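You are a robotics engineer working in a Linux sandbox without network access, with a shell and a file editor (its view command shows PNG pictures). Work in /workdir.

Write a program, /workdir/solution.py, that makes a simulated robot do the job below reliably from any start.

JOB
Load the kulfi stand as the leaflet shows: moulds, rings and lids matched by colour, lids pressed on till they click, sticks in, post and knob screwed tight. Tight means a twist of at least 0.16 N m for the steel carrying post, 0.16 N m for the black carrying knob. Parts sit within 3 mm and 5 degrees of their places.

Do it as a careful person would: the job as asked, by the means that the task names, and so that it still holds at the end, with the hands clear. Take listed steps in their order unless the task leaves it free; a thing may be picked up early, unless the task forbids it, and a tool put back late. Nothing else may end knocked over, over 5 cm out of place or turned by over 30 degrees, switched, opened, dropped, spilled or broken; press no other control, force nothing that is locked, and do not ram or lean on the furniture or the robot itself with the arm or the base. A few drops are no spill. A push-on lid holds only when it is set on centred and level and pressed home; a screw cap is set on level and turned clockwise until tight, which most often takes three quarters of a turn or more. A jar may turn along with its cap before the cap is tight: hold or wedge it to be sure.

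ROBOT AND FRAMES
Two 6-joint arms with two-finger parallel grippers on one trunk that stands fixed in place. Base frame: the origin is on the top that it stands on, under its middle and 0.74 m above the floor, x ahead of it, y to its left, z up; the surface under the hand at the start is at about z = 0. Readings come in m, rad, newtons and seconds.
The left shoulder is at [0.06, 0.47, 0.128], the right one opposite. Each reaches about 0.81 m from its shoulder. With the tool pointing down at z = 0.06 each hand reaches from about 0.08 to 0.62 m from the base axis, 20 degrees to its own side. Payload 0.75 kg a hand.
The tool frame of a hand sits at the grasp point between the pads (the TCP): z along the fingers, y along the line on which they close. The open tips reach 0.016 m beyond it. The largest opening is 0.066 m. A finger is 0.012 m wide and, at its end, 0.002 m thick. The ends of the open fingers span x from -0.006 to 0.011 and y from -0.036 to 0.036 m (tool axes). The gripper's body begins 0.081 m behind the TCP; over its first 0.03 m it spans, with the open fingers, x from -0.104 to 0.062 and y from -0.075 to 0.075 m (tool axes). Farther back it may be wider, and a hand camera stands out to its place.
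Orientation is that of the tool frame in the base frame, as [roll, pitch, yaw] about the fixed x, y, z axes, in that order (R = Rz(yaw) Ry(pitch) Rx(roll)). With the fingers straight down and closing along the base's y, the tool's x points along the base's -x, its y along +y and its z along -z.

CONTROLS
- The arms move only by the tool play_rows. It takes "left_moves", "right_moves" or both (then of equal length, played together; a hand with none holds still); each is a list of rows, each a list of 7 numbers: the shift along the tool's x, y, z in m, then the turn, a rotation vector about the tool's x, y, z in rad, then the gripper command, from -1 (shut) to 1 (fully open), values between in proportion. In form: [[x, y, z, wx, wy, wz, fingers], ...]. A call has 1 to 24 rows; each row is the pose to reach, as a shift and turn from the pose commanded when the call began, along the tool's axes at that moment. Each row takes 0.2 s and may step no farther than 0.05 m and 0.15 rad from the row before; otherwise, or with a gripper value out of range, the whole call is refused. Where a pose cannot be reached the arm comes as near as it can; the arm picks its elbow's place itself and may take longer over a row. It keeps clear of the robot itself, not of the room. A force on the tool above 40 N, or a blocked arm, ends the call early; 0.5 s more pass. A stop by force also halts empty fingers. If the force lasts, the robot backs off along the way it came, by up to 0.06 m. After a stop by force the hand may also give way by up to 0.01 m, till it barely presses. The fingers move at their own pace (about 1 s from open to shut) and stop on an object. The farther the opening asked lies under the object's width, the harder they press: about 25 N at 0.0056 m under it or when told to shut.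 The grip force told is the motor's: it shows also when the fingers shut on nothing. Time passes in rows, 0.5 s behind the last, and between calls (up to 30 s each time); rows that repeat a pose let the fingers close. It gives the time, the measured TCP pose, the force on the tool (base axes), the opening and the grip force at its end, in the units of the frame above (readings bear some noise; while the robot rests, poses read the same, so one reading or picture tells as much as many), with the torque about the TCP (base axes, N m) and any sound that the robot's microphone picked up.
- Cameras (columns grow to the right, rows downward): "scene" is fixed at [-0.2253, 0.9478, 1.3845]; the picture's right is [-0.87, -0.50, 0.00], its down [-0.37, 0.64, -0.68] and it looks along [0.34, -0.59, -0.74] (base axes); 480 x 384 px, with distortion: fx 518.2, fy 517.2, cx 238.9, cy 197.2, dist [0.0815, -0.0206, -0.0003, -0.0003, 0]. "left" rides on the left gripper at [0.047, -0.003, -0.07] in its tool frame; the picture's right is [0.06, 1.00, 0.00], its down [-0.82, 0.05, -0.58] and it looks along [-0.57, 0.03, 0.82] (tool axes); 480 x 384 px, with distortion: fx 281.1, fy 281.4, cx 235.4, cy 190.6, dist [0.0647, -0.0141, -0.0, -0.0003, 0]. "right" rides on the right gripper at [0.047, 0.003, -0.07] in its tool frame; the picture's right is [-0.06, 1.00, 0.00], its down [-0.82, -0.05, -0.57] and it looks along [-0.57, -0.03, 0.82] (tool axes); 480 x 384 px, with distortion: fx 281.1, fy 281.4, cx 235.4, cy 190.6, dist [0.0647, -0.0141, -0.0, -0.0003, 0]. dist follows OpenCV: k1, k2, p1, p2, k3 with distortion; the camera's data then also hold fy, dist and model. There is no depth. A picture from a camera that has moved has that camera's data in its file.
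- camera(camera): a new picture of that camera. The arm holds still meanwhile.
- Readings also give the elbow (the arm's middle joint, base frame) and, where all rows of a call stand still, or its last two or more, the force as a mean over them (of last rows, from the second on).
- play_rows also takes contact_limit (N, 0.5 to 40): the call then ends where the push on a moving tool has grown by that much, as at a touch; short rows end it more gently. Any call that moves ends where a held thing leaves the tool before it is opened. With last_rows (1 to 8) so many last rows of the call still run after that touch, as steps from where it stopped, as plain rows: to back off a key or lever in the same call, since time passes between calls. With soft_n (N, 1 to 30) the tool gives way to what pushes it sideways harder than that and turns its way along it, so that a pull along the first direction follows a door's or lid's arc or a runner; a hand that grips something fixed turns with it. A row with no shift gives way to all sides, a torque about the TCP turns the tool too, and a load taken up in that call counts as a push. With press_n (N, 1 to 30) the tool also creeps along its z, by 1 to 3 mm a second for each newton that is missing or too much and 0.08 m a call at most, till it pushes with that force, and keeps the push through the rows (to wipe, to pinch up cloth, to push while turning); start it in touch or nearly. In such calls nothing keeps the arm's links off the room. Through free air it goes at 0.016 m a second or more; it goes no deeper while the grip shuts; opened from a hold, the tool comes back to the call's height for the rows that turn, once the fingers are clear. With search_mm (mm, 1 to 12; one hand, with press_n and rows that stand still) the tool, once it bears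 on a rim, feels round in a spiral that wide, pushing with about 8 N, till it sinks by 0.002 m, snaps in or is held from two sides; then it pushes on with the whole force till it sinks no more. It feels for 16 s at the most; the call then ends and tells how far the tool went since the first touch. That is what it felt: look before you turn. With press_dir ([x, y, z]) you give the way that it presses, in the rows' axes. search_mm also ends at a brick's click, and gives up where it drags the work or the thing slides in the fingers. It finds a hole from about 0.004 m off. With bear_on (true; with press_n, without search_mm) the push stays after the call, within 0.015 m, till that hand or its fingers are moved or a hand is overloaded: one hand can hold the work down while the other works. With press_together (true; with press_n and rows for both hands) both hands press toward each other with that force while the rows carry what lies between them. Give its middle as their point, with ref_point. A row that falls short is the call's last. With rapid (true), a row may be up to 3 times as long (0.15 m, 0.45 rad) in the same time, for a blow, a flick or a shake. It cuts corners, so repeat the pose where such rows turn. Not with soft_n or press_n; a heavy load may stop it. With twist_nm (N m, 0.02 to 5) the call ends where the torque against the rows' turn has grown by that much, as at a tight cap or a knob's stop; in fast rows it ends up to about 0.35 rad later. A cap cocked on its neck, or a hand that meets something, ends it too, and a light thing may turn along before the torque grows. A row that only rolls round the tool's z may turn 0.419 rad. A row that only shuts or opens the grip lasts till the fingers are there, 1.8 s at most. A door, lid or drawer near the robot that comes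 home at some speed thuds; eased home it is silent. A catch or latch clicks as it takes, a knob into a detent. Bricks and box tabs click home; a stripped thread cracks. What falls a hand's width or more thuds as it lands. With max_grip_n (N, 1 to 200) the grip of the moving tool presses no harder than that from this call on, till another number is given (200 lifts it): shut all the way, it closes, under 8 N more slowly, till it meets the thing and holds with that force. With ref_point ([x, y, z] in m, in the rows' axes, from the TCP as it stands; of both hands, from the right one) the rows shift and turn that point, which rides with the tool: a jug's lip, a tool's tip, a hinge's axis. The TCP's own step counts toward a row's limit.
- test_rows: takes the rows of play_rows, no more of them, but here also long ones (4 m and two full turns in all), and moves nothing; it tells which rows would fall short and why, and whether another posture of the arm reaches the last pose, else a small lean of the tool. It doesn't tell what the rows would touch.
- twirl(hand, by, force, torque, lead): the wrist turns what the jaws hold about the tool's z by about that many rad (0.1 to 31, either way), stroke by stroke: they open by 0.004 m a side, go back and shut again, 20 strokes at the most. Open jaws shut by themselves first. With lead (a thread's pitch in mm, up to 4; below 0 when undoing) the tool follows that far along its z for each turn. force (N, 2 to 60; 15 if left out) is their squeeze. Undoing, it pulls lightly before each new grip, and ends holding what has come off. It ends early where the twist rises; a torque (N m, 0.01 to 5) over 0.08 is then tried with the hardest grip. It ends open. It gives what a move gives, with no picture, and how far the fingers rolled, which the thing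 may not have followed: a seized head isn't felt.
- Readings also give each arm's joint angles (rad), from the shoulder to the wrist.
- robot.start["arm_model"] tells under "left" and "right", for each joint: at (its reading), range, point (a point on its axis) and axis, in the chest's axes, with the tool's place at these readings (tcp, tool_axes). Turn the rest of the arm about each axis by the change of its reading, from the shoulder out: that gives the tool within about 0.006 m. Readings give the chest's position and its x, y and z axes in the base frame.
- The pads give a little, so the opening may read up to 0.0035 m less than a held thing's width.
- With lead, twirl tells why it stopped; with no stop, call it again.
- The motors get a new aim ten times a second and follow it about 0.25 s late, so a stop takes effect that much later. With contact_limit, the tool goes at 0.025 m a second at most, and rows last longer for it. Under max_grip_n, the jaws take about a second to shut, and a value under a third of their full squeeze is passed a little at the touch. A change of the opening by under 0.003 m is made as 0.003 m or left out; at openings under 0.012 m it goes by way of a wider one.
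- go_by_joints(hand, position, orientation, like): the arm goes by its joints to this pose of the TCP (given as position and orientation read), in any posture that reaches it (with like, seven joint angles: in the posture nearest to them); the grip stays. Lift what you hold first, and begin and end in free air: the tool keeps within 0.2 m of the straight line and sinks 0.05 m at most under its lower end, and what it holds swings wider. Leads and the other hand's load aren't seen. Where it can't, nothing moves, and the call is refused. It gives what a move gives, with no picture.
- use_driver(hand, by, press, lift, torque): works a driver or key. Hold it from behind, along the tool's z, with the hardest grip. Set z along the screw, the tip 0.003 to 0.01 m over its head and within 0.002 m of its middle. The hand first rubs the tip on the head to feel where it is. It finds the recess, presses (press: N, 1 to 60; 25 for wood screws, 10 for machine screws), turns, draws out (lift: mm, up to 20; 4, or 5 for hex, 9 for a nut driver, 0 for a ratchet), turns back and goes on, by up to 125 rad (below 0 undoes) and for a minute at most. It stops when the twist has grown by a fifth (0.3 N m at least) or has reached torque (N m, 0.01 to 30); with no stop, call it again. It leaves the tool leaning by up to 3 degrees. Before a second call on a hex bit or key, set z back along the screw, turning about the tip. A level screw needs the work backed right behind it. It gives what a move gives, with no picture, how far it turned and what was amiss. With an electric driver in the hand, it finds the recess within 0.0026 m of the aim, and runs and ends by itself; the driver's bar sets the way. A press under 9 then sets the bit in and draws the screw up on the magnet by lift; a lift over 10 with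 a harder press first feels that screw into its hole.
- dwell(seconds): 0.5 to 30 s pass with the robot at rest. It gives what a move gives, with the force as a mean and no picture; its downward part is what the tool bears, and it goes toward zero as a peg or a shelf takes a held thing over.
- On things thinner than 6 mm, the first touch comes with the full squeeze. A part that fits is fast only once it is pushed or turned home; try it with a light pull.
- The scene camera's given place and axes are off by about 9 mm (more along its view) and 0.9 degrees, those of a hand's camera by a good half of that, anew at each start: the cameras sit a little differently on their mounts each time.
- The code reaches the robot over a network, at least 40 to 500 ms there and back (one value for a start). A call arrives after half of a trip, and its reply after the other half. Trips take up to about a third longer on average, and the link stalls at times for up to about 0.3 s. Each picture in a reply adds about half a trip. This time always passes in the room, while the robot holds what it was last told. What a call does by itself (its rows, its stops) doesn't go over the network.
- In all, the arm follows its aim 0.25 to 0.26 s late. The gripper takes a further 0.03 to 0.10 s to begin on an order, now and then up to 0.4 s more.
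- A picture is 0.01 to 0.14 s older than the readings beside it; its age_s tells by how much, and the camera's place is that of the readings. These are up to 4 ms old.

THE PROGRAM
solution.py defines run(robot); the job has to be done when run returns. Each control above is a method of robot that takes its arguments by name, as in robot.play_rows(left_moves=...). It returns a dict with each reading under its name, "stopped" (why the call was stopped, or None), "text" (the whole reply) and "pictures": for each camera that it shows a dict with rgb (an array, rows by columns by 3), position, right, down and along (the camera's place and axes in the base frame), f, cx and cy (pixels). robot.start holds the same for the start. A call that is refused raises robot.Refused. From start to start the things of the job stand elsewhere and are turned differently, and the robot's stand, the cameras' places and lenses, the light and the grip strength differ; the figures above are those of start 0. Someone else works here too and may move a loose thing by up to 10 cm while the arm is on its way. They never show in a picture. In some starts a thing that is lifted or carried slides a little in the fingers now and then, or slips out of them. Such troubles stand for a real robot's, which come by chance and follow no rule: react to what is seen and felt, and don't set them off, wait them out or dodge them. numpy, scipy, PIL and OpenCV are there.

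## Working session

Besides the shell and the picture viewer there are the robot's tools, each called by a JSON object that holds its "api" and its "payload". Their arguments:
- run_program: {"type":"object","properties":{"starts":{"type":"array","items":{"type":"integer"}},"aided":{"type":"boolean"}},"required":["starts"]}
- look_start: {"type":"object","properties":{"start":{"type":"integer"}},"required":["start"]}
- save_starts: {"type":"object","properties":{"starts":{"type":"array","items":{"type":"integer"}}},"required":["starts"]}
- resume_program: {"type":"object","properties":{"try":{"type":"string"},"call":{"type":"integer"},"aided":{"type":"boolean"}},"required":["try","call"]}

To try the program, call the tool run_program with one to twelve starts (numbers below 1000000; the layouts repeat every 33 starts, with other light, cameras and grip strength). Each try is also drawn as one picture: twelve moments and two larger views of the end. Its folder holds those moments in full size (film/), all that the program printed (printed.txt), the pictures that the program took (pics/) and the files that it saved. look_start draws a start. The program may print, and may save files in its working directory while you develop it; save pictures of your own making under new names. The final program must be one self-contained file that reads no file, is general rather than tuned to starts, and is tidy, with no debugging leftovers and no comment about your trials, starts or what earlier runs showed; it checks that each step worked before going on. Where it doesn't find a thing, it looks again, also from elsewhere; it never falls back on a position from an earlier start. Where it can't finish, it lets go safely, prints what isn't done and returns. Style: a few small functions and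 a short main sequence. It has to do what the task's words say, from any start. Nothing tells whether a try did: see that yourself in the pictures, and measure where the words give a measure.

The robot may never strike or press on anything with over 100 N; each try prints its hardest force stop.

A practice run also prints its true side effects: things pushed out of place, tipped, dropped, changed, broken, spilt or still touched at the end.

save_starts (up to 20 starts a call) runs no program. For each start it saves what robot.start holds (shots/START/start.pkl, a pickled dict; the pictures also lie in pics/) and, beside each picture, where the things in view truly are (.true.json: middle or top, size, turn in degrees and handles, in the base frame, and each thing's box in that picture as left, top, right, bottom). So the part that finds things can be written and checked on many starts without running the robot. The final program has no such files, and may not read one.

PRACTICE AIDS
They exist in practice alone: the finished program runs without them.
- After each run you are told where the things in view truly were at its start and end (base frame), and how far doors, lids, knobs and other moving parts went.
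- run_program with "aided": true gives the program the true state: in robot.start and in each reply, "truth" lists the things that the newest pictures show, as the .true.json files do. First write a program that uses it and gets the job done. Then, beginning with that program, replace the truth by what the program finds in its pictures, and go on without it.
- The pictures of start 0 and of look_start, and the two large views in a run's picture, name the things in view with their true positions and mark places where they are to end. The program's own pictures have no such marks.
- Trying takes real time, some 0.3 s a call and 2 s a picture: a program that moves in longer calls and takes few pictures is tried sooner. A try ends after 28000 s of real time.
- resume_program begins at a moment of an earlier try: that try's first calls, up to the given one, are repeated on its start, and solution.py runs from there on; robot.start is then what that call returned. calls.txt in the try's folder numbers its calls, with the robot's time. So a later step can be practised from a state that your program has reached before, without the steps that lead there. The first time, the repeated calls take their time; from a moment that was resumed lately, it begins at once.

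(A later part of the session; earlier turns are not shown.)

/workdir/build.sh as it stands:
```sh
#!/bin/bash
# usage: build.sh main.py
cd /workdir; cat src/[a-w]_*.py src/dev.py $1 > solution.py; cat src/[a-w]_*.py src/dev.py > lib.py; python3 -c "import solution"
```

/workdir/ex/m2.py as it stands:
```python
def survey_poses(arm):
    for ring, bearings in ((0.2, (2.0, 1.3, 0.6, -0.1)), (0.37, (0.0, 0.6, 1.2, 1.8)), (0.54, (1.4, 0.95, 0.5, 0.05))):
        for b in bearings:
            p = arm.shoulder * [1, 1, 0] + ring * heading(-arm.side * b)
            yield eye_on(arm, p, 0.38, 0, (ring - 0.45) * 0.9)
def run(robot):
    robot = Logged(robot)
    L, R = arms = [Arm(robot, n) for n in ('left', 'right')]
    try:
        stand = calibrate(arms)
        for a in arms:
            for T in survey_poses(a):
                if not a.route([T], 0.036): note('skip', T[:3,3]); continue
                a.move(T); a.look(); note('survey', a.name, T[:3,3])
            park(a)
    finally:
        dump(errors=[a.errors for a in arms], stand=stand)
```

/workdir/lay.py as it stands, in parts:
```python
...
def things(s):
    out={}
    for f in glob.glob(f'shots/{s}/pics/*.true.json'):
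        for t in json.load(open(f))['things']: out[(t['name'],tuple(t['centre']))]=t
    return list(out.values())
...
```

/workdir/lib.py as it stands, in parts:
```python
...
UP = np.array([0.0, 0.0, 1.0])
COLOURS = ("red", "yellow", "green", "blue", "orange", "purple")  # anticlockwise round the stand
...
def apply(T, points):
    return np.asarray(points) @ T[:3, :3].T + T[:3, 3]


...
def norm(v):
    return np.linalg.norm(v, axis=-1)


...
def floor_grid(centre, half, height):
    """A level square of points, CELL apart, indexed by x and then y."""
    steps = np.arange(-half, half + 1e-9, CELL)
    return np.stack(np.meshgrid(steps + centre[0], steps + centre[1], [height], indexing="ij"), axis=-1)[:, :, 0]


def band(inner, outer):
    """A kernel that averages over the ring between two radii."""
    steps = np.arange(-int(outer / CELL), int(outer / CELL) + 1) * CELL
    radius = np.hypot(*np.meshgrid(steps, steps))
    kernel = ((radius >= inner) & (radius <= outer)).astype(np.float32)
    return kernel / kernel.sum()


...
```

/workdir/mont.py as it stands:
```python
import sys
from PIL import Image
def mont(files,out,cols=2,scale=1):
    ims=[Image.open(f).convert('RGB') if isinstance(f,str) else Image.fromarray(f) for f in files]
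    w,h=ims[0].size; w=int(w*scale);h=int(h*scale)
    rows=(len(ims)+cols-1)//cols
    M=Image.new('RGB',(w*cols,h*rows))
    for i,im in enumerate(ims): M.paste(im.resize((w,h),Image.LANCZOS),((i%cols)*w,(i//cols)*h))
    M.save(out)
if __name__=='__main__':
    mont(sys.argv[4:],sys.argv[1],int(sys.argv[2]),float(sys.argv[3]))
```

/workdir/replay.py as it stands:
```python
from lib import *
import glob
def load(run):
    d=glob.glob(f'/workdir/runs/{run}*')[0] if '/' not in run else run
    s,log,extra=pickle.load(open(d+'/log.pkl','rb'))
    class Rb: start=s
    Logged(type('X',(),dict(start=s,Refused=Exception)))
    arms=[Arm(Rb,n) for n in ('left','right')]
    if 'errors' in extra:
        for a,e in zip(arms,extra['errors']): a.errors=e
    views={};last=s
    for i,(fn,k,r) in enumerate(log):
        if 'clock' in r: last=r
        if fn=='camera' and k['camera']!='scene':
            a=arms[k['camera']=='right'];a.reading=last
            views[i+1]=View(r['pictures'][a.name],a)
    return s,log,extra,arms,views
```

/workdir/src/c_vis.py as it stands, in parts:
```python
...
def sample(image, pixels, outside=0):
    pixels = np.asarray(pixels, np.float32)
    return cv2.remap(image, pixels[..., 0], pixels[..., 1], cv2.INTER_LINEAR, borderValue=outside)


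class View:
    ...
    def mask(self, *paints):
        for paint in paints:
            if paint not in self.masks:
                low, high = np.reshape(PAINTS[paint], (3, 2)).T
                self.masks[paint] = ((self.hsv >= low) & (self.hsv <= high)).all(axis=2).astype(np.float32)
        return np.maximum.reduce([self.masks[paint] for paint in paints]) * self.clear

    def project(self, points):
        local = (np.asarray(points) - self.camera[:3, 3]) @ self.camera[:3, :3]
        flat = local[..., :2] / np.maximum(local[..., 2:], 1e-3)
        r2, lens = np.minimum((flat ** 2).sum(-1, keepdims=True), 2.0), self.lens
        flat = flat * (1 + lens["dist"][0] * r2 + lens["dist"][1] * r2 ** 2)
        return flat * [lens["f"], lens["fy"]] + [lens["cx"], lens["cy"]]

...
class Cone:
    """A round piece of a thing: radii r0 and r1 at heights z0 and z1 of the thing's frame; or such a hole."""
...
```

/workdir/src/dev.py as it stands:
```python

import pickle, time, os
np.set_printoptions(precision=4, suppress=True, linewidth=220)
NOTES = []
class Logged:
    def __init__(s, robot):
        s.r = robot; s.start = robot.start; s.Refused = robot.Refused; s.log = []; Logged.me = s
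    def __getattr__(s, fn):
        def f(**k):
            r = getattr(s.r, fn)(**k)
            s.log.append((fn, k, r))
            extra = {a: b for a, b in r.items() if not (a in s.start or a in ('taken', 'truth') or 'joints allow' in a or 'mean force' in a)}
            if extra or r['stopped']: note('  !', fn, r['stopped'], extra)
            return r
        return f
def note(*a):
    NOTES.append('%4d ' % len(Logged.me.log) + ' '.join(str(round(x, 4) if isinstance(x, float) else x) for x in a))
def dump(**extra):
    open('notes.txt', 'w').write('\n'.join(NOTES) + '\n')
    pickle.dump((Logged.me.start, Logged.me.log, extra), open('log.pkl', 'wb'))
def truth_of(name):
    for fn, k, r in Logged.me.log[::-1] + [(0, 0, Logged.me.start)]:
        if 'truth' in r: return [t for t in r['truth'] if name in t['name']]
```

View /workdir/v/a.png

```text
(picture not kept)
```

{"api": "run_program", "payload": {"starts": [1,9,15,18,24,29]}}

```text
start 1: the program ran to its end; ended at 150 s after 95 calls; force stops 0; side effects: none; picture: runs/007_start1/film.png
truly, at the start (base frame, m): kulfi stand middle [0.378, 0.005, 0.034], turned -95.0 degrees; red kulfi mould middle [0.327, 0.181, 0.054], turned -91.0 degrees; yellow kulfi mould middle [0.11, 0.292, 0.048], turned 72.0 degrees; kulfi stick middle [0.396, -0.244, 0.051], turned -80.0 degrees; green kulfi mould middle [0.402, 0.18, 0.054], turned -91.0 degrees; kulfi stick middle [0.405, -0.299, 0.051], turned -80.0 degrees; blue kulfi mould middle [0.206, 0.06, 0.048], turned -62.0 degrees; kulfi stick middle [0.446, -0.18, 0.051], turned -80.0 degrees; orange kulfi mould middle [0.329, 0.261, 0.054], turned -91.0 degrees; kulfi stick middle [0.455, -0.234, 0.051], turned -80.0 degrees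; purple kulfi mould middle [0.404, 0.26, 0.054], turned -91.0 degrees; kulfi stick middle [0.465, -0.289, 0.051], turned -80.0 degrees; red mould lid middle [0.297, -0.247, 0.007], turned -90.0 degrees; yellow mould lid middle [0.196, -0.325, 0.007], turned 61.0 degrees; green mould lid middle [0.103, -0.032, 0.007], turned -79.0 degrees; blue mould lid middle [0.366, -0.376, 0.007], turned -72.0 degrees
truly, at the end (base frame, m): kulfi stand middle [0.378, 0.005, 0.034], turned -95.0 degrees; red kulfi mould middle [0.327, 0.181, 0.054], turned -91.0 degrees; kulfi stick middle [0.387, -0.19, 0.051], turned -80.0 degrees; yellow kulfi mould middle [0.11, 0.292, 0.048], turned 72.0 degrees; kulfi stick middle [0.396, -0.244, 0.051], turned -80.0 degrees; green kulfi mould middle [0.402, 0.18, 0.054], turned -91.0 degrees; kulfi stick middle [0.405, -0.299, 0.051], turned -80.0 degrees; blue kulfi mould middle [0.206, 0.06, 0.048], turned -62.0 degrees; orange kulfi mould middle [0.329, 0.261, 0.054], turned -91.0 degrees; kulfi stick middle [0.455, -0.234, 0.051], turned -80.0 degrees; purple kulfi mould middle [0.404, 0.26, 0.054], turned -91.0 degrees; kulfi stick middle [0.465, -0.289, 0.051], turned -80.0 degrees; red mould lid middle [0.297, -0.247, 0.007], turned -90.0 degrees; yellow mould lid middle [0.196, -0.325, 0.007], turned 61.0 degrees; green mould lid middle [0.103, -0.032, 0.007], turned -79.0 degrees; blue mould lid middle [0.366, -0.376, 0.007], turned -72.0 degrees

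start 9: the program ran to its end; ended at 174 s after 95 calls; force stops 0; side effects: none; picture: runs/007_start9/film.png
truly, at the start (base frame, m): kulfi stand middle [0.419, 0.05, 0.034], turned -95.0 degrees; red kulfi mould middle [0.387, 0.24, 0.054], turned -92.0 degrees; kulfi stick middle [0.454, -0.137, 0.051], turned -93.0 degrees; yellow kulfi mould middle [0.11, 0.227, 0.048], turned 5.0 degrees; kulfi stick middle [0.45, -0.191, 0.051], turned -93.0 degrees; green kulfi mould middle [0.462, 0.237, 0.054], turned -92.0 degrees; kulfi stick middle [0.448, -0.246, 0.051], turned -93.0 degrees; blue kulfi mould middle [0.212, 0.13, 0.048], turned 26.0 degrees; kulfi stick middle [0.513, -0.14, 0.051], turned -93.0 degrees; orange kulfi mould middle [0.39, 0.32, 0.054], turned -92.0 degrees; kulfi stick middle [0.51, -0.195, 0.051], turned -93.0 degrees; purple kulfi mould middle [0.465, 0.317, 0.054], turned -92.0 degrees; kulfi stick middle [0.507, -0.25, 0.051], turned -93.0 degrees; red mould lid middle [0.277, -0.202, 0.007], turned -129.0 degrees; yellow mould lid middle [0.097, -0.259, 0.007], turned 93.0 degrees; green mould lid middle [0.231, -0.022, 0.007], turned 167.0 degrees
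truly, at the end (base frame, m): kulfi stand middle [0.419, 0.05, 0.034], turned -95.0 degrees; red kulfi mould middle [0.387, 0.24, 0.054], turned -92.0 degrees; kulfi stick middle [0.454, -0.137, 0.051], turned -93.0 degrees; yellow kulfi mould middle [0.11, 0.227, 0.048], turned 5.0 degrees; kulfi stick middle [0.45, -0.191, 0.051], turned -93.0 degrees; green kulfi mould middle [0.462, 0.237, 0.054], turned -92.0 degrees; kulfi stick middle [0.448, -0.246, 0.051], turned -93.0 degrees; blue kulfi mould middle [0.212, 0.13, 0.048], turned 26.0 degrees; kulfi stick middle [0.513, -0.14, 0.051], turned -93.0 degrees; orange kulfi mould middle [0.39, 0.32, 0.054], turned -92.0 degrees; kulfi stick middle [0.51, -0.195, 0.051], turned -93.0 degrees; purple kulfi mould middle [0.465, 0.317, 0.054], turned -92.0 degrees; kulfi stick middle [0.507, -0.25, 0.051], turned -93.0 degrees; red mould lid middle [0.277, -0.202, 0.007], turned -129.0 degrees; yellow mould lid middle [0.097, -0.259, 0.007], turned 93.0 degrees; green mould lid middle [0.231, -0.022, 0.007], turned 167.0 degrees

start 15: the program ran to its end; ended at 134 s after 95 calls; force stops 0; side effects: none; picture: runs/007_start15/film.png
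truly, at the start (base frame, m): kulfi stand middle [0.382, -0.067, 0.034], turned -92.0 degrees; red kulfi mould middle [0.451, 0.082, 0.048], turned 52.0 degrees; kulfi stick middle [0.457, -0.277, 0.051], turned -71.0 degrees; yellow kulfi mould middle [0.352, 0.262, 0.048], turned 160.0 degrees; kulfi stick middle [0.474, -0.329, 0.051], turned -71.0 degrees; green kulfi mould middle [0.526, 0.14, 0.054], turned -87.0 degrees; kulfi stick middle [0.492, -0.381, 0.051], turned -71.0 degrees; blue kulfi mould middle [0.184, 0.164, 0.048], turned -122.0 degrees; kulfi stick middle [0.514, -0.258, 0.051], turned -71.0 degrees; orange kulfi mould middle [0.447, 0.215, 0.054], turned -87.0 degrees; kulfi stick middle [0.531, -0.31, 0.051], turned -71.0 degrees; purple kulfi mould middle [0.522, 0.22, 0.054], turned -87.0 degrees; kulfi stick middle [0.549, -0.362, 0.051], turned -71.0 degrees; red mould lid middle [0.367, -0.293, 0.007], turned 39.0 degrees; yellow mould lid middle [0.115, -0.29, 0.007], turned 18.0 degrees; green mould lid middle [0.187, -0.179, 0.007], turned -148.0 degrees
truly, at the end (base frame, m): kulfi stand middle [0.382, -0.067, 0.034], turned -92.0 degrees; red kulfi mould middle [0.451, 0.082, 0.048], turned 52.0 degrees; kulfi stick middle [0.457, -0.277, 0.051], turned -71.0 degrees; yellow kulfi mould middle [0.352, 0.262, 0.048], turned 160.0 degrees; kulfi stick middle [0.474, -0.329, 0.051], turned -71.0 degrees; green kulfi mould middle [0.526, 0.14, 0.054], turned -87.0 degrees; kulfi stick middle [0.492, -0.381, 0.051], turned -71.0 degrees; blue kulfi mould middle [0.184, 0.164, 0.048], turned -122.0 degrees; kulfi stick middle [0.514, -0.258, 0.051], turned -71.0 degrees; orange kulfi mould middle [0.447, 0.215, 0.054], turned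 -87.0 degrees; kulfi stick middle [0.531, -0.31, 0.051], turned -71.0 degrees; purple kulfi mould middle [0.522, 0.22, 0.054], turned -87.0 degrees; kulfi stick middle [0.549, -0.362, 0.051], turned -71.0 degrees; red mould lid middle [0.367, -0.293, 0.007], turned 39.0 degrees; yellow mould lid middle [0.115, -0.29, 0.007], turned 18.0 degrees; green mould lid middle [0.187, -0.179, 0.007], turned -148.0 degrees

start 18: the program ran to its end; ended at 129 s after 95 calls; force stops 0; side effects: none; picture: runs/007_start18/film.png
truly, at the start (base frame, m): kulfi stand middle [0.409, 0.077, 0.034], turned -79.0 degrees; red kulfi mould middle [0.37, 0.245, 0.054], turned -90.0 degrees; kulfi stick middle [0.482, -0.118, 0.051], turned -97.0 degrees; yellow kulfi mould middle [0.2, 0.369, 0.048], turned -92.0 degrees; kulfi stick middle [0.475, -0.173, 0.051], turned -97.0 degrees; green kulfi mould middle [0.445, 0.245, 0.054], turned -90.0 degrees; kulfi stick middle [0.469, -0.227, 0.051], turned -97.0 degrees; blue kulfi mould middle [0.137, 0.242, 0.048], turned -53.0 degrees; kulfi stick middle [0.541, -0.125, 0.051], turned -97.0 degrees; orange kulfi mould middle [0.414, 0.397, 0.048], turned 118.0 degrees; kulfi stick middle [0.535, -0.18, 0.051], turned -97.0 degrees; purple kulfi mould middle [0.445, 0.325, 0.054], turned -90.0 degrees; kulfi stick middle [0.528, -0.234, 0.051], turned -97.0 degrees; red mould lid middle [0.38, -0.232, 0.007], turned -105.0 degrees; yellow mould lid middle [0.089, -0.279, 0.007], turned -107.0 degrees; green mould lid middle [0.214, -0.014, 0.007], turned -167.0 degrees
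truly, at the end (base frame, m): kulfi stand middle [0.409, 0.077, 0.034], turned -79.0 degrees; red kulfi mould middle [0.37, 0.245, 0.054], turned -90.0 degrees; yellow kulfi mould middle [0.2, 0.369, 0.048], turned -92.0 degrees; kulfi stick middle [0.475, -0.173, 0.051], turned -97.0 degrees; green kulfi mould middle [0.445, 0.245, 0.054], turned -90.0 degrees; kulfi stick middle [0.469, -0.227, 0.051], turned -97.0 degrees; blue kulfi mould middle [0.137, 0.242, 0.048], turned -53.0 degrees; orange kulfi mould middle [0.414, 0.397, 0.048], turned 118.0 degrees; purple kulfi mould middle [0.445, 0.325, 0.054], turned -90.0 degrees; red mould lid middle [0.38, -0.232, 0.007], turned -105.0 degrees; yellow mould lid middle [0.089, -0.279, 0.007], turned -107.0 degrees; green mould lid middle [0.214, -0.014, 0.007], turned -167.0 degrees; blue mould lid middle [0.341, -0.359, 0.007], turned -9.0 degrees; orange mould lid middle [0.385, -0.109, 0.007], turned -108.0 degrees; purple mould lid middle [0.297, -0.127, 0.007], turned 107.0 degrees; steel carrying post middle [0.552, 0.45, 0.066], turned -63.0 degrees

start 24: the program ran to its end; ended at 171 s after 103 calls; force stops 0; side effects: none; picture: runs/007_start24/film.png
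truly, at the start (base frame, m): kulfi stand middle [0.235, -0.067, 0.034], turned -94.0 degrees; red kulfi mould middle [0.27, 0.145, 0.054], turned -90.0 degrees; kulfi stick middle [0.363, -0.231, 0.051], turned -103.0 degrees; yellow kulfi mould middle [-0.003, 0.154, 0.048], turned -11.0 degrees; kulfi stick middle [0.351, -0.284, 0.051], turned -103.0 degrees; green kulfi mould middle [0.45, 0.053, 0.048], turned 129.0 degrees; kulfi stick middle [0.339, -0.338, 0.051], turned -103.0 degrees; blue kulfi mould middle [0.117, 0.141, 0.048], turned 102.0 degrees; kulfi stick middle [0.422, -0.244, 0.051], turned -103.0 degrees; orange kulfi mould middle [0.357, 0.326, 0.048], turned -80.0 degrees; kulfi stick middle [0.41, -0.297, 0.051], turned -103.0 degrees; purple kulfi mould middle [0.345, 0.225, 0.054], turned -90.0 degrees; kulfi stick middle [0.398, -0.351, 0.051], turned -103.0 degrees; red mould lid middle [0.242, -0.312, 0.007], turned -94.0 degrees; yellow mould lid middle [0.215, -0.418, 0.007], turned -176.0 degrees; green mould lid middle [0.038, -0.16, 0.007], turned 109.0 degrees
truly, at the end (base frame, m): kulfi stand middle [0.235, -0.067, 0.034], turned -94.0 degrees; red kulfi mould middle [0.27, 0.145, 0.054], turned -90.0 degrees; kulfi stick middle [0.363, -0.231, 0.051], turned -103.0 degrees; yellow kulfi mould middle [-0.003, 0.154, 0.048], turned -11.0 degrees; kulfi stick middle [0.351, -0.284, 0.051], turned -103.0 degrees; green kulfi mould middle [0.45, 0.053, 0.048], turned 129.0 degrees; kulfi stick middle [0.339, -0.338, 0.051], turned -103.0 degrees; blue kulfi mould middle [0.117, 0.141, 0.048], turned 102.0 degrees; kulfi stick middle [0.422, -0.244, 0.051], turned -103.0 degrees; orange kulfi mould middle [0.357, 0.326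, 0.048], turned -80.0 degrees; kulfi stick middle [0.41, -0.297, 0.051], turned -103.0 degrees; purple kulfi mould middle [0.345, 0.225, 0.054], turned -90.0 degrees; kulfi stick middle [0.398, -0.351, 0.051], turned -103.0 degrees; red mould lid middle [0.242, -0.312, 0.007], turned -94.0 degrees; yellow mould lid middle [0.215, -0.418, 0.007], turned -176.0 degrees; green mould lid middle [0.038, -0.16, 0.007], turned 109.0 degrees

start 29: the program ran to its end; ended at 148 s after 95 calls; force stops 0; side effects: none; picture: runs/007_start29/film.png
truly, at the start (base frame, m): kulfi stand middle [0.285, 0.01, 0.034], turned 115.0 degrees; red kulfi mould middle [0.332, 0.193, 0.054], turned -89.0 degrees; kulfi stick middle [0.367, -0.191, 0.051], turned -76.0 degrees; yellow kulfi mould middle [0.048, 0.217, 0.048], turned 27.0 degrees; kulfi stick middle [0.381, -0.244, 0.051], turned -76.0 degrees; green kulfi mould middle [0.407, 0.194, 0.054], turned -89.0 degrees; kulfi stick middle [0.395, -0.297, 0.051], turned -76.0 degrees; blue kulfi mould middle [0.076, 0.061, 0.048], turned 16.0 degrees; kulfi stick middle [0.426, -0.176, 0.051], turned -76.0 degrees; orange kulfi mould middle [0.239, 0.325, 0.048], turned -19.0 degrees; kulfi stick middle [0.439, -0.229, 0.051], turned -76.0 degrees; kulfi stick middle [0.453, -0.283, 0.051], turned -76.0 degrees; red mould lid middle [0.29, -0.235, 0.007], turned 176.0 degrees; yellow mould lid middle [0.08, -0.33, 0.007], turned 77.0 degrees; green mould lid middle [0.117, -0.189, 0.007], turned -39.0 degrees; orange mould lid middle [0.299, -0.164, 0.007], turned -89.0 degrees
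truly, at the end (base frame, m): kulfi stand middle [0.285, 0.01, 0.034], turned 115.0 degrees; red kulfi mould middle [0.332, 0.193, 0.054], turned -89.0 degrees; kulfi stick middle [0.367, -0.191, 0.051], turned -76.0 degrees; yellow kulfi mould middle [0.048, 0.217, 0.048], turned 27.0 degrees; kulfi stick middle [0.381, -0.244, 0.051], turned -76.0 degrees; green kulfi mould middle [0.407, 0.194, 0.054], turned -89.0 degrees; kulfi stick middle [0.395, -0.297, 0.051], turned -76.0 degrees; blue kulfi mould middle [0.076, 0.061, 0.048], turned 16.0 degrees; kulfi stick middle [0.426, -0.176, 0.051], turned -76.0 degrees; orange kulfi mould middle [0.239, 0.325, 0.048], turned -19.0 degrees; kulfi stick middle [0.439, -0.229, 0.051], turned -76.0 degrees; purple kulfi mould middle [0.406, 0.274, 0.054], turned -89.0 degrees; kulfi stick middle [0.453, -0.283, 0.051], turned -76.0 degrees; red mould lid middle [0.29, -0.235, 0.007], turned 176.0 degrees; yellow mould lid middle [0.08, -0.33, 0.007], turned 77.0 degrees; green mould lid middle [0.117, -0.189, 0.007], turned -39.0 degrees
```

```bash
cd /workdir && for s in 1 9 15 18 24 29; do echo == $s; grep -v "calib\|survey" runs/007_start$s/notes.txt | head -3; grep calib runs/007_start$s/notes.txt | awk '{printf "%s%s ", $4,$5}'; echo; grep calib runs/007_start$s/notes.txt | tail -1; done; python3 - <<'E'
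from replay import *
from mont import mont
s,log,extra,arms,V=load('007_start18')
k=sorted(V)[-24:]
mont([V[i].lens['rgb'] for i in k],'v/a.png',6,.55)
print(k)
E
```

```text
== 1
(368,0.63) (366,0.69) (374,0.68) (339,0.66) (361,0.66) (314,0.69) (347,0.73) (333,0.66) (347,0.71) (306,0.52) (286,0.52) (297,0.57) (298,0.61) (297,0.55) (301,0.6) (314,0.61) (309,0.59) (316,0.63) 
  44 calib right (316, 0.63) [0.3766 0.0051] [1.2 1.2 1.5 1.4 1.4 1.7 1.2 1.7 1.6 1.5 0.7 0.5 0.9 0.7 1.  1.3 1.3 1.3 0.4 0.6]
== 9
(355,0.63) (336,0.68) (317,0.64) (310,0.65) (356,0.64) (320,0.64) (323,0.66) (296,0.61) (352,0.69) (320,0.55) (301,0.52) (313,0.6) (315,0.63) (367,0.65) (306,0.62) (296,0.59) (348,0.6) (307,0.64) 
  44 calib right (307, 0.64) [0.4198 0.0506] [1.9 2.2 2.9 1.8 1.1 1.2 1.6 1.9 2.4 0.7 2.5 1.9 1.3 2.3 0.8 0.9 0.9 1.1 2.4 0.6]
== 15
(372,0.63) (389,0.66) (388,0.7) (338,0.66) (363,0.67) (298,0.7) (253,0.67) (339,0.65) (340,0.7) (376,0.64) (361,0.65) (323,0.68) (303,0.66) (320,0.64) (320,0.67) (332,0.66) (356,0.71) (327,0.7) 
  44 calib right (327, 0.7) [ 0.3771 -0.0661] [0.7 2.1 1.9 0.7 1.  0.9 0.8 0.9 1.4 0.5 0.9 1.4 2.  1.9 1.4 1.9 2.3 0.7 2.5 0.8]
== 18
(320,0.56) (329,0.59) (327,0.59) (315,0.62) (288,0.56) (238,0.55) (235,0.52) (262,0.54) (275,0.58) (342,0.59) (313,0.53) (313,0.61) (319,0.63) (368,0.63) (292,0.62) (341,0.68) (355,0.61) (329,0.66) 
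  44 calib right (329, 0.66) [0.4094 0.0794] [3.  2.4 1.9 1.7 1.4 1.9 2.8 1.7 1.8 1.5 1.3 1.5 2.1 2.1 1.7 1.1 1.1 1.1 1.8 0.9]
== 24
(323,0.58) (346,0.68) (326,0.66) (303,0.65) (298,0.58) (282,0.58) (324,0.62) (302,0.57) (268,0.59) (339,0.58) (314,0.56) (312,0.64) (332,0.68) (308,0.61) (321,0.65) (347,0.7) (355,0.66) (324,0.66) 
  52 calib right (324, 0.66) [ 0.2404 -0.0666] [5.1 4.7 2.1 4.2 3.4 2.7 3.5 5.2 5.1 0.8 2.5 2.8 2.2 1.7 2.6 3.2 2.2 1.8 1.  1.2]
== 29
(316,0.55) (323,0.63) (348,0.66) (309,0.63) (298,0.58) (273,0.61) (279,0.59) (283,0.59) (295,0.63) (348,0.61) None[0.284 (289,0.59) (296,0.63) (313,0.6) (292,0.61) (297,0.62) (315,0.64) (297,0.63) 
  44 calib right (297, 0.63) [0.284  0.0094] [2.1 2.  2.4 2.  1.3 1.5 2.5 1.5 2.7 1.  1.9 1.6 1.1 1.1 1.2 1.2 1.5 1.4 0.7]
[47, 49, 51, 53, 55, 57, 59, 61, 63, 65, 67, 69, 72, 74, 76, 78, 80, 82, 84, 86, 88, 90, 92, 94]
```

View /workdir/v/a.png

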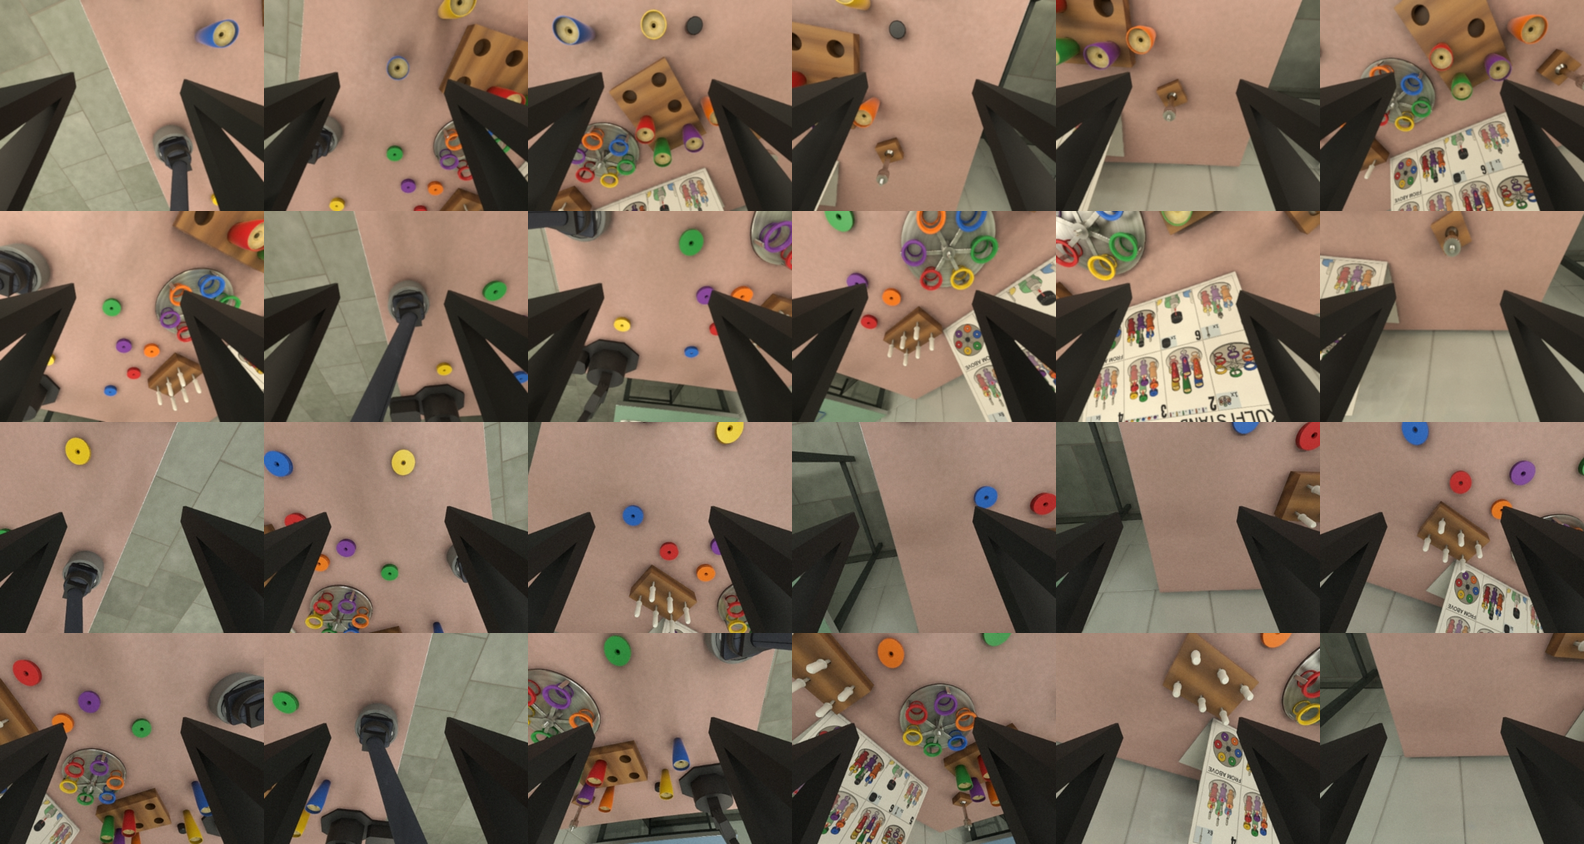

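```bash
cd /workdir && cat > src/e_parts.py <<'E'


# ---------------------------------------------------------------- the parts and how to find them

def turned(paints, *profile):
    """The cones of a round thing, from its heights and radii in mm."""
    profile = np.array(profile) * 1e-3
    return [Cone(paints, *a, *b) for a, b in zip(profile, profile[1:])]


class Part:
    """A round part; its frame is at the middle of its foot. A probe is a height, two radii, paints and a weight."""

    def __init__(self, name):
        self.name, self.pose, self.done = name, None, False

    def point(self, height):
        return apply(self.pose, height * UP)


class Mould(Part):
    height, radius = 0.095, 0.0215

    def __init__(self, colour):
        super().__init__(colour + " mould")
        self.colour, paints = colour, (colour,)
        self.shape = turned(paints, (0, 13), (35, 17.2), (70, 20.6), (95, 21.2))
        self.shape.append(Cone(paints, 0.0865, 0.0196, 0.095, 0.0196, hole=True))
        self.probes = [(0.091, 0.006, 0.013, ("kulfi",), 0.4), (0.098, 0.018, 0.0225, paints, 0.6),
                       (0.055, 0, 0.013, (colour, "kulfi"), 0.3), (0.098, 0, 0.009, paints, -0.3)]


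class Lid(Part):
    height, radius = 0.014, 0.0245

    def __init__(self, colour):
        super().__init__(colour + " lid")
        self.colour, paints = colour, (colour,)
        self.shape = turned(paints, (0, 24.2), (14, 24.5))
        self.probes = [(0.01, 0.008, 0.022, paints, 1), (0.01, 0.03, 0.036, paints, -1)]


class Stick(Part):
    height, radius = 0.089, 0.0075

    def __init__(self):
        super().__init__("stick")
        self.shape = turned(("white",), (52, 7.5), (56, 7.5), (56.1, 6.4), (86, 6.4), (89, 4.5))
        self.probes = [(0.091, 0, 0.004, ("white",), 0.5), (0.065, 0, 0.004, ("white",), 0.5),
                       (0.078, 0.018, 0.024, ("white",), -0.8), (0.026, 0, 0.018, ("wood", "white", "black"), 0.4)]


class Post(Part):
    height, radius = 0.119, 0.0135

    def __init__(self):
        super().__init__("post")
        self.shape = turned(("steel",), (104.5, 13.2), (105, 13.2))
        self.probes = [(0.111, 0, 0.011, ("steel",), 0.6), (0.111, 0.019, 0.025, ("steel",), -0.6),
                       (0.026, 0.015, 0.03, ("wood",), 0.6), (0.026, 0.056, 0.065, ("wood",), -0.3)]


class Knob(Part):
    height, radius = 0.022, 0.017

    def __init__(self):
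        super().__init__("knob")
        self.shape = turned(("black",), (0, 16.5), (22, 16.5))
        self.probes = [(0.015, 0, 0.014, ("black",), 1), (0.015, 0.026, 0.033, ("table", "wood"), 0.5),
                       (0.015, 0.026, 0.033, ("black",), -0.5)]


def likely_places(part, views, centre, half):
    """The places where the views best match the part's probes, with their scores, best first."""
    total = seen = 0
    for view in views:
        flat = {height: view.project(floor_grid(centre, half, height)) for height, *_ in part.probes}
        shown = np.minimum.reduce([sample(view.clear, pixels) for pixels in flat.values()])
        weight = cv2.erode(shown, np.ones((9, 9))) * norm(floor_grid(centre, half, 0) - view.camera[:3, 3]) ** -4
        total += weight * sum(share * cv2.filter2D(sample(view.mask(*paints), flat[height]), -1, band(inner, outer))
                              for height, inner, outer, paints, share in part.probes)
        seen += weight
    score = (total / (seen + 8)).astype(np.float32)
    peaks = (score == cv2.dilate(score, np.ones((15, 15)))) & (score > 0.3)
    order = np.argsort(-score[peaks])
    return list(zip(floor_grid(centre, half, 0)[peaks][order], score[peaks][order]))
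E
./build.sh ex/m2.py; cat > det.py <<'E'
from replay import *
import sys,time,lay
for run in sys.argv[1:]:
    s,log,extra,arms,V=load(run);T=lay.things(int(run.split('start')[1])%33)
    views=[V[i] for i in sorted(V)];print('==',run,len(views));t=time.time()
    for part in [Mould(c) for c in COLOURS]+[Lid(c) for c in COLOURS]+[Stick(),Post(),Knob()]:
        right=isinstance(part,(Lid,Stick))
        vs=[v for v in views if (v.arm.name=='right')==right]
        c=likely_places(part,vs,(.25,-.25 if right else .25),.39)
        tr=[t['centre'] for t in T if part.name.split()[0] in t['name'] and t['name'].endswith(part.name.split()[-1])]
        print(part.name,' '.join('%.2f'%sc+('(%.0f)'%(1e3*min(norm(p[:2]-x[:2]) for x in tr)) if tr else str(p[:2].round(3))) for p,sc in c[:8 if part.name=='stick' else 2]),end=' | ')
    print(time.time()-t)
E
python3 det.py 007_start1 007_start9 007_start15 007_start18 007_start24 007_start29
```

```text
== 007_start1 44
red mould 0.90(2) 0.58(242) | yellow mould 0.82(4) 0.54(227) | green mould 1.00(2) 0.58(311) | blue mould 0.78(4) 0.58(250) | orange mould 0.88(1) 0.58(219) | purple mould 0.71(1) 0.58(294) | red lid 0.93(2) 0.31(210) | yellow lid 0.91(0) | green lid 0.87(2) 0.30(343) | blue lid 0.90(1) 0.32(487) | orange lid 0.91[ 0.175 -0.085] | purple lid 0.93[ 0.127 -0.235] | stick 1.26(3) 1.24(2) 1.22(2) 1.22(6) 1.21(55) 1.17(4) 0.93(157) 0.93(336) | post 1.02[0.406 0.43 ] 0.47[0.208 0.4  ] | knob 0.70[-0.026  0.007] 0.65[-0.029 -0.035] | 10.500901460647583
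== 007_start9 44
red mould 0.80(1) 0.54(275) | yellow mould 0.84(3) 0.52(144) | green mould 0.88(1) 0.54(350) | blue mould 0.71(4) 0.54(139) | orange mould 0.99(2) 0.54(293) | purple mould 0.71(2) 0.54(365) | red lid 0.94(0) 0.32(227) | yellow lid 0.93(3) 0.34(469) | green lid 0.95(1) 0.30(271) | blue lid 0.88[ 0.367 -0.373] 0.53[0.439 0.14 ] | orange lid 0.95[ 0.367 -0.148] | purple lid 0.91[ 0.067 -0.136] | stick 1.26(1) 1.25(2) 1.25(1) 1.22(2) 1.19(1) 1.16(3) 0.80(150) 0.80(102) | post 1.02[0.553 0.448] 0.56[ 0.478 -0.137] | knob 1.37[0.295 0.415] 0.70[-0.023  0.001] | 11.669415473937988
== 007_start15 44
red mould 0.81(9) 0.56(282) | yellow mould 0.99(7) 0.56(198) | green mould 0.92(6) 0.56(346) | blue mould 0.68(8) 0.56(192) | orange mould 0.99(5) 0.56(271) | purple mould 0.78(5) 0.56(346) | red lid 0.92(6) 0.47(397) | yellow lid 0.91(3) 0.33(376) | green lid 0.93(3) 0.32(288) | blue lid 0.93[ 0.265 -0.388] 0.30[ 0.379 -0.001] | orange lid 0.77[ 0.265 -0.22 ] | purple lid 0.93[ 0.271 -0.307] | stick 1.26(8) 1.24(9) 1.24(6) 1.18(8) 1.09(5) 1.07(207) 0.98(8) 0.91(395) | post 0.86[0.472 0.343] 0.40[0.496 0.175] | knob 1.37[0.277 0.427] 0.78[0.46 0.61] | 12.639968156814575
== 007_start18 44
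red mould 0.74(2) 0.59(208) | yellow mould 0.61(3) 0.54(220) | green mould 0.84(2) 0.59(272) | blue mould 0.64(2) 0.59(141) | orange mould 0.81(4) 0.59(214) | purple mould 0.70(3) 0.59(247) | red lid 0.93(5) 0.33(247) | yellow lid 0.90(8) 0.35(515) | green lid 0.96(3) 0.42(308) | blue lid 0.89[ 0.349 -0.358] | orange lid 0.90[ 0.388 -0.106] | purple lid 0.93[ 0.301 -0.127] | stick 1.28(3) 1.27(3) 1.26(4) 1.24(2) 1.22(2) 1.03(3) 0.91(144) 0.85(84) | post 1.01[0.553 0.454] 0.57[ 0.523 -0.098] | knob 0.92[0.241 0.445] 0.73[-0.023  0.007] | 11.180188179016113
== 007_start24 48
red mould 0.83(3) 0.57(269) | yellow mould 0.82(5) 0.57(401) | green mould 0.93(2) 0.57(460) | blue mould 0.72(1) 0.57(116) | orange mould 0.80(2) 0.57(397) | purple mould 0.73(2) 0.57(352) | red lid 0.91(5) 0.32(179) | yellow lid 0.92(8) 0.34(324) | green lid 0.91(5) 0.49(496) | blue lid 0.91[ 0.376 -0.424] | orange lid 0.95[ 0.184 -0.229] | purple lid 0.91[ 0.052 -0.241] | stick 1.28(5) 1.26(2) 1.25(4) 1.23(4) 1.23(6) 1.19(8) 0.91(178) 0.88(133) | post 1.03[0.442 0.352] 0.43[-0.14   0.301] | knob 0.97[0.196 0.34 ] 0.69[-0.011  0.004] | 12.944732904434204
== 007_start29 44
red mould 0.83(1) 0.55(162) | yellow mould 0.74(4) 0.54(219) | green mould 0.88(1) 0.55(214) | blue mould 0.75(3) 0.55(310) | orange mould 0.75(5) 0.52(217) | purple mould 0.71[0.406 0.274] 0.55[0.238 0.325] | red lid 0.91(1) | yellow lid 0.80(2) | green lid 0.93(2) 0.31(191) | blue lid 0.91[ 0.265 -0.397] | orange lid 0.95(1) | purple lid 0.91[ 0.214 -0.307] | stick 1.27(1) 1.25(4) 1.23(4) 1.23(2) 1.21(2) 1.18(4) 0.86(196) 0.77(220) | post 0.96[0.445 0.397] 0.43[0.292 0.226] | knob 1.36[0.316 0.415] 0.72[-0.026  0.007] | 11.949063062667847
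```

```bash
cd /workdir && python3 - <<'E'
from replay import *
from mont import mont
ims=[]
def crop(v,p,h=30,k=4):
    c=v.project(p).astype(int)
    if not (h<c[0]<480-h and h<c[1]<384-h) or not v.clear[c[1],c[0]]: return None
    print(v.hsv[c[1],c[0]].round(2),end=' ')
    return cv2.resize(np.clip(v.rgb[c[1]-h:c[1]+h,c[0]-h:c[0]+h],0,255).astype(np.uint8),None,fx=k,fy=k)
for run,p in (('007_start18',(.241,.445,.022)),('007_start24',(.196,.34,.022))):
    s,log,extra,arms,V=load(run)
    ims+=[x for x in [crop(V[i],p) for i in sorted(V) if V[i].arm.name=='left'] if x is not None][:3];print()
s,log,extra,arms,V=load('007_start1')
ims+=[cv2.resize(V[i].lens['rgb'],(240,240)) for i in sorted(V)[-24:-18]]
mont(ims,'v/a.png',6)
E
```

```text
[26.69  0.06 57.42] [20.    0.06 77.93] 
[42.59  0.05 38.57] [37.98  0.03 72.85] 
```

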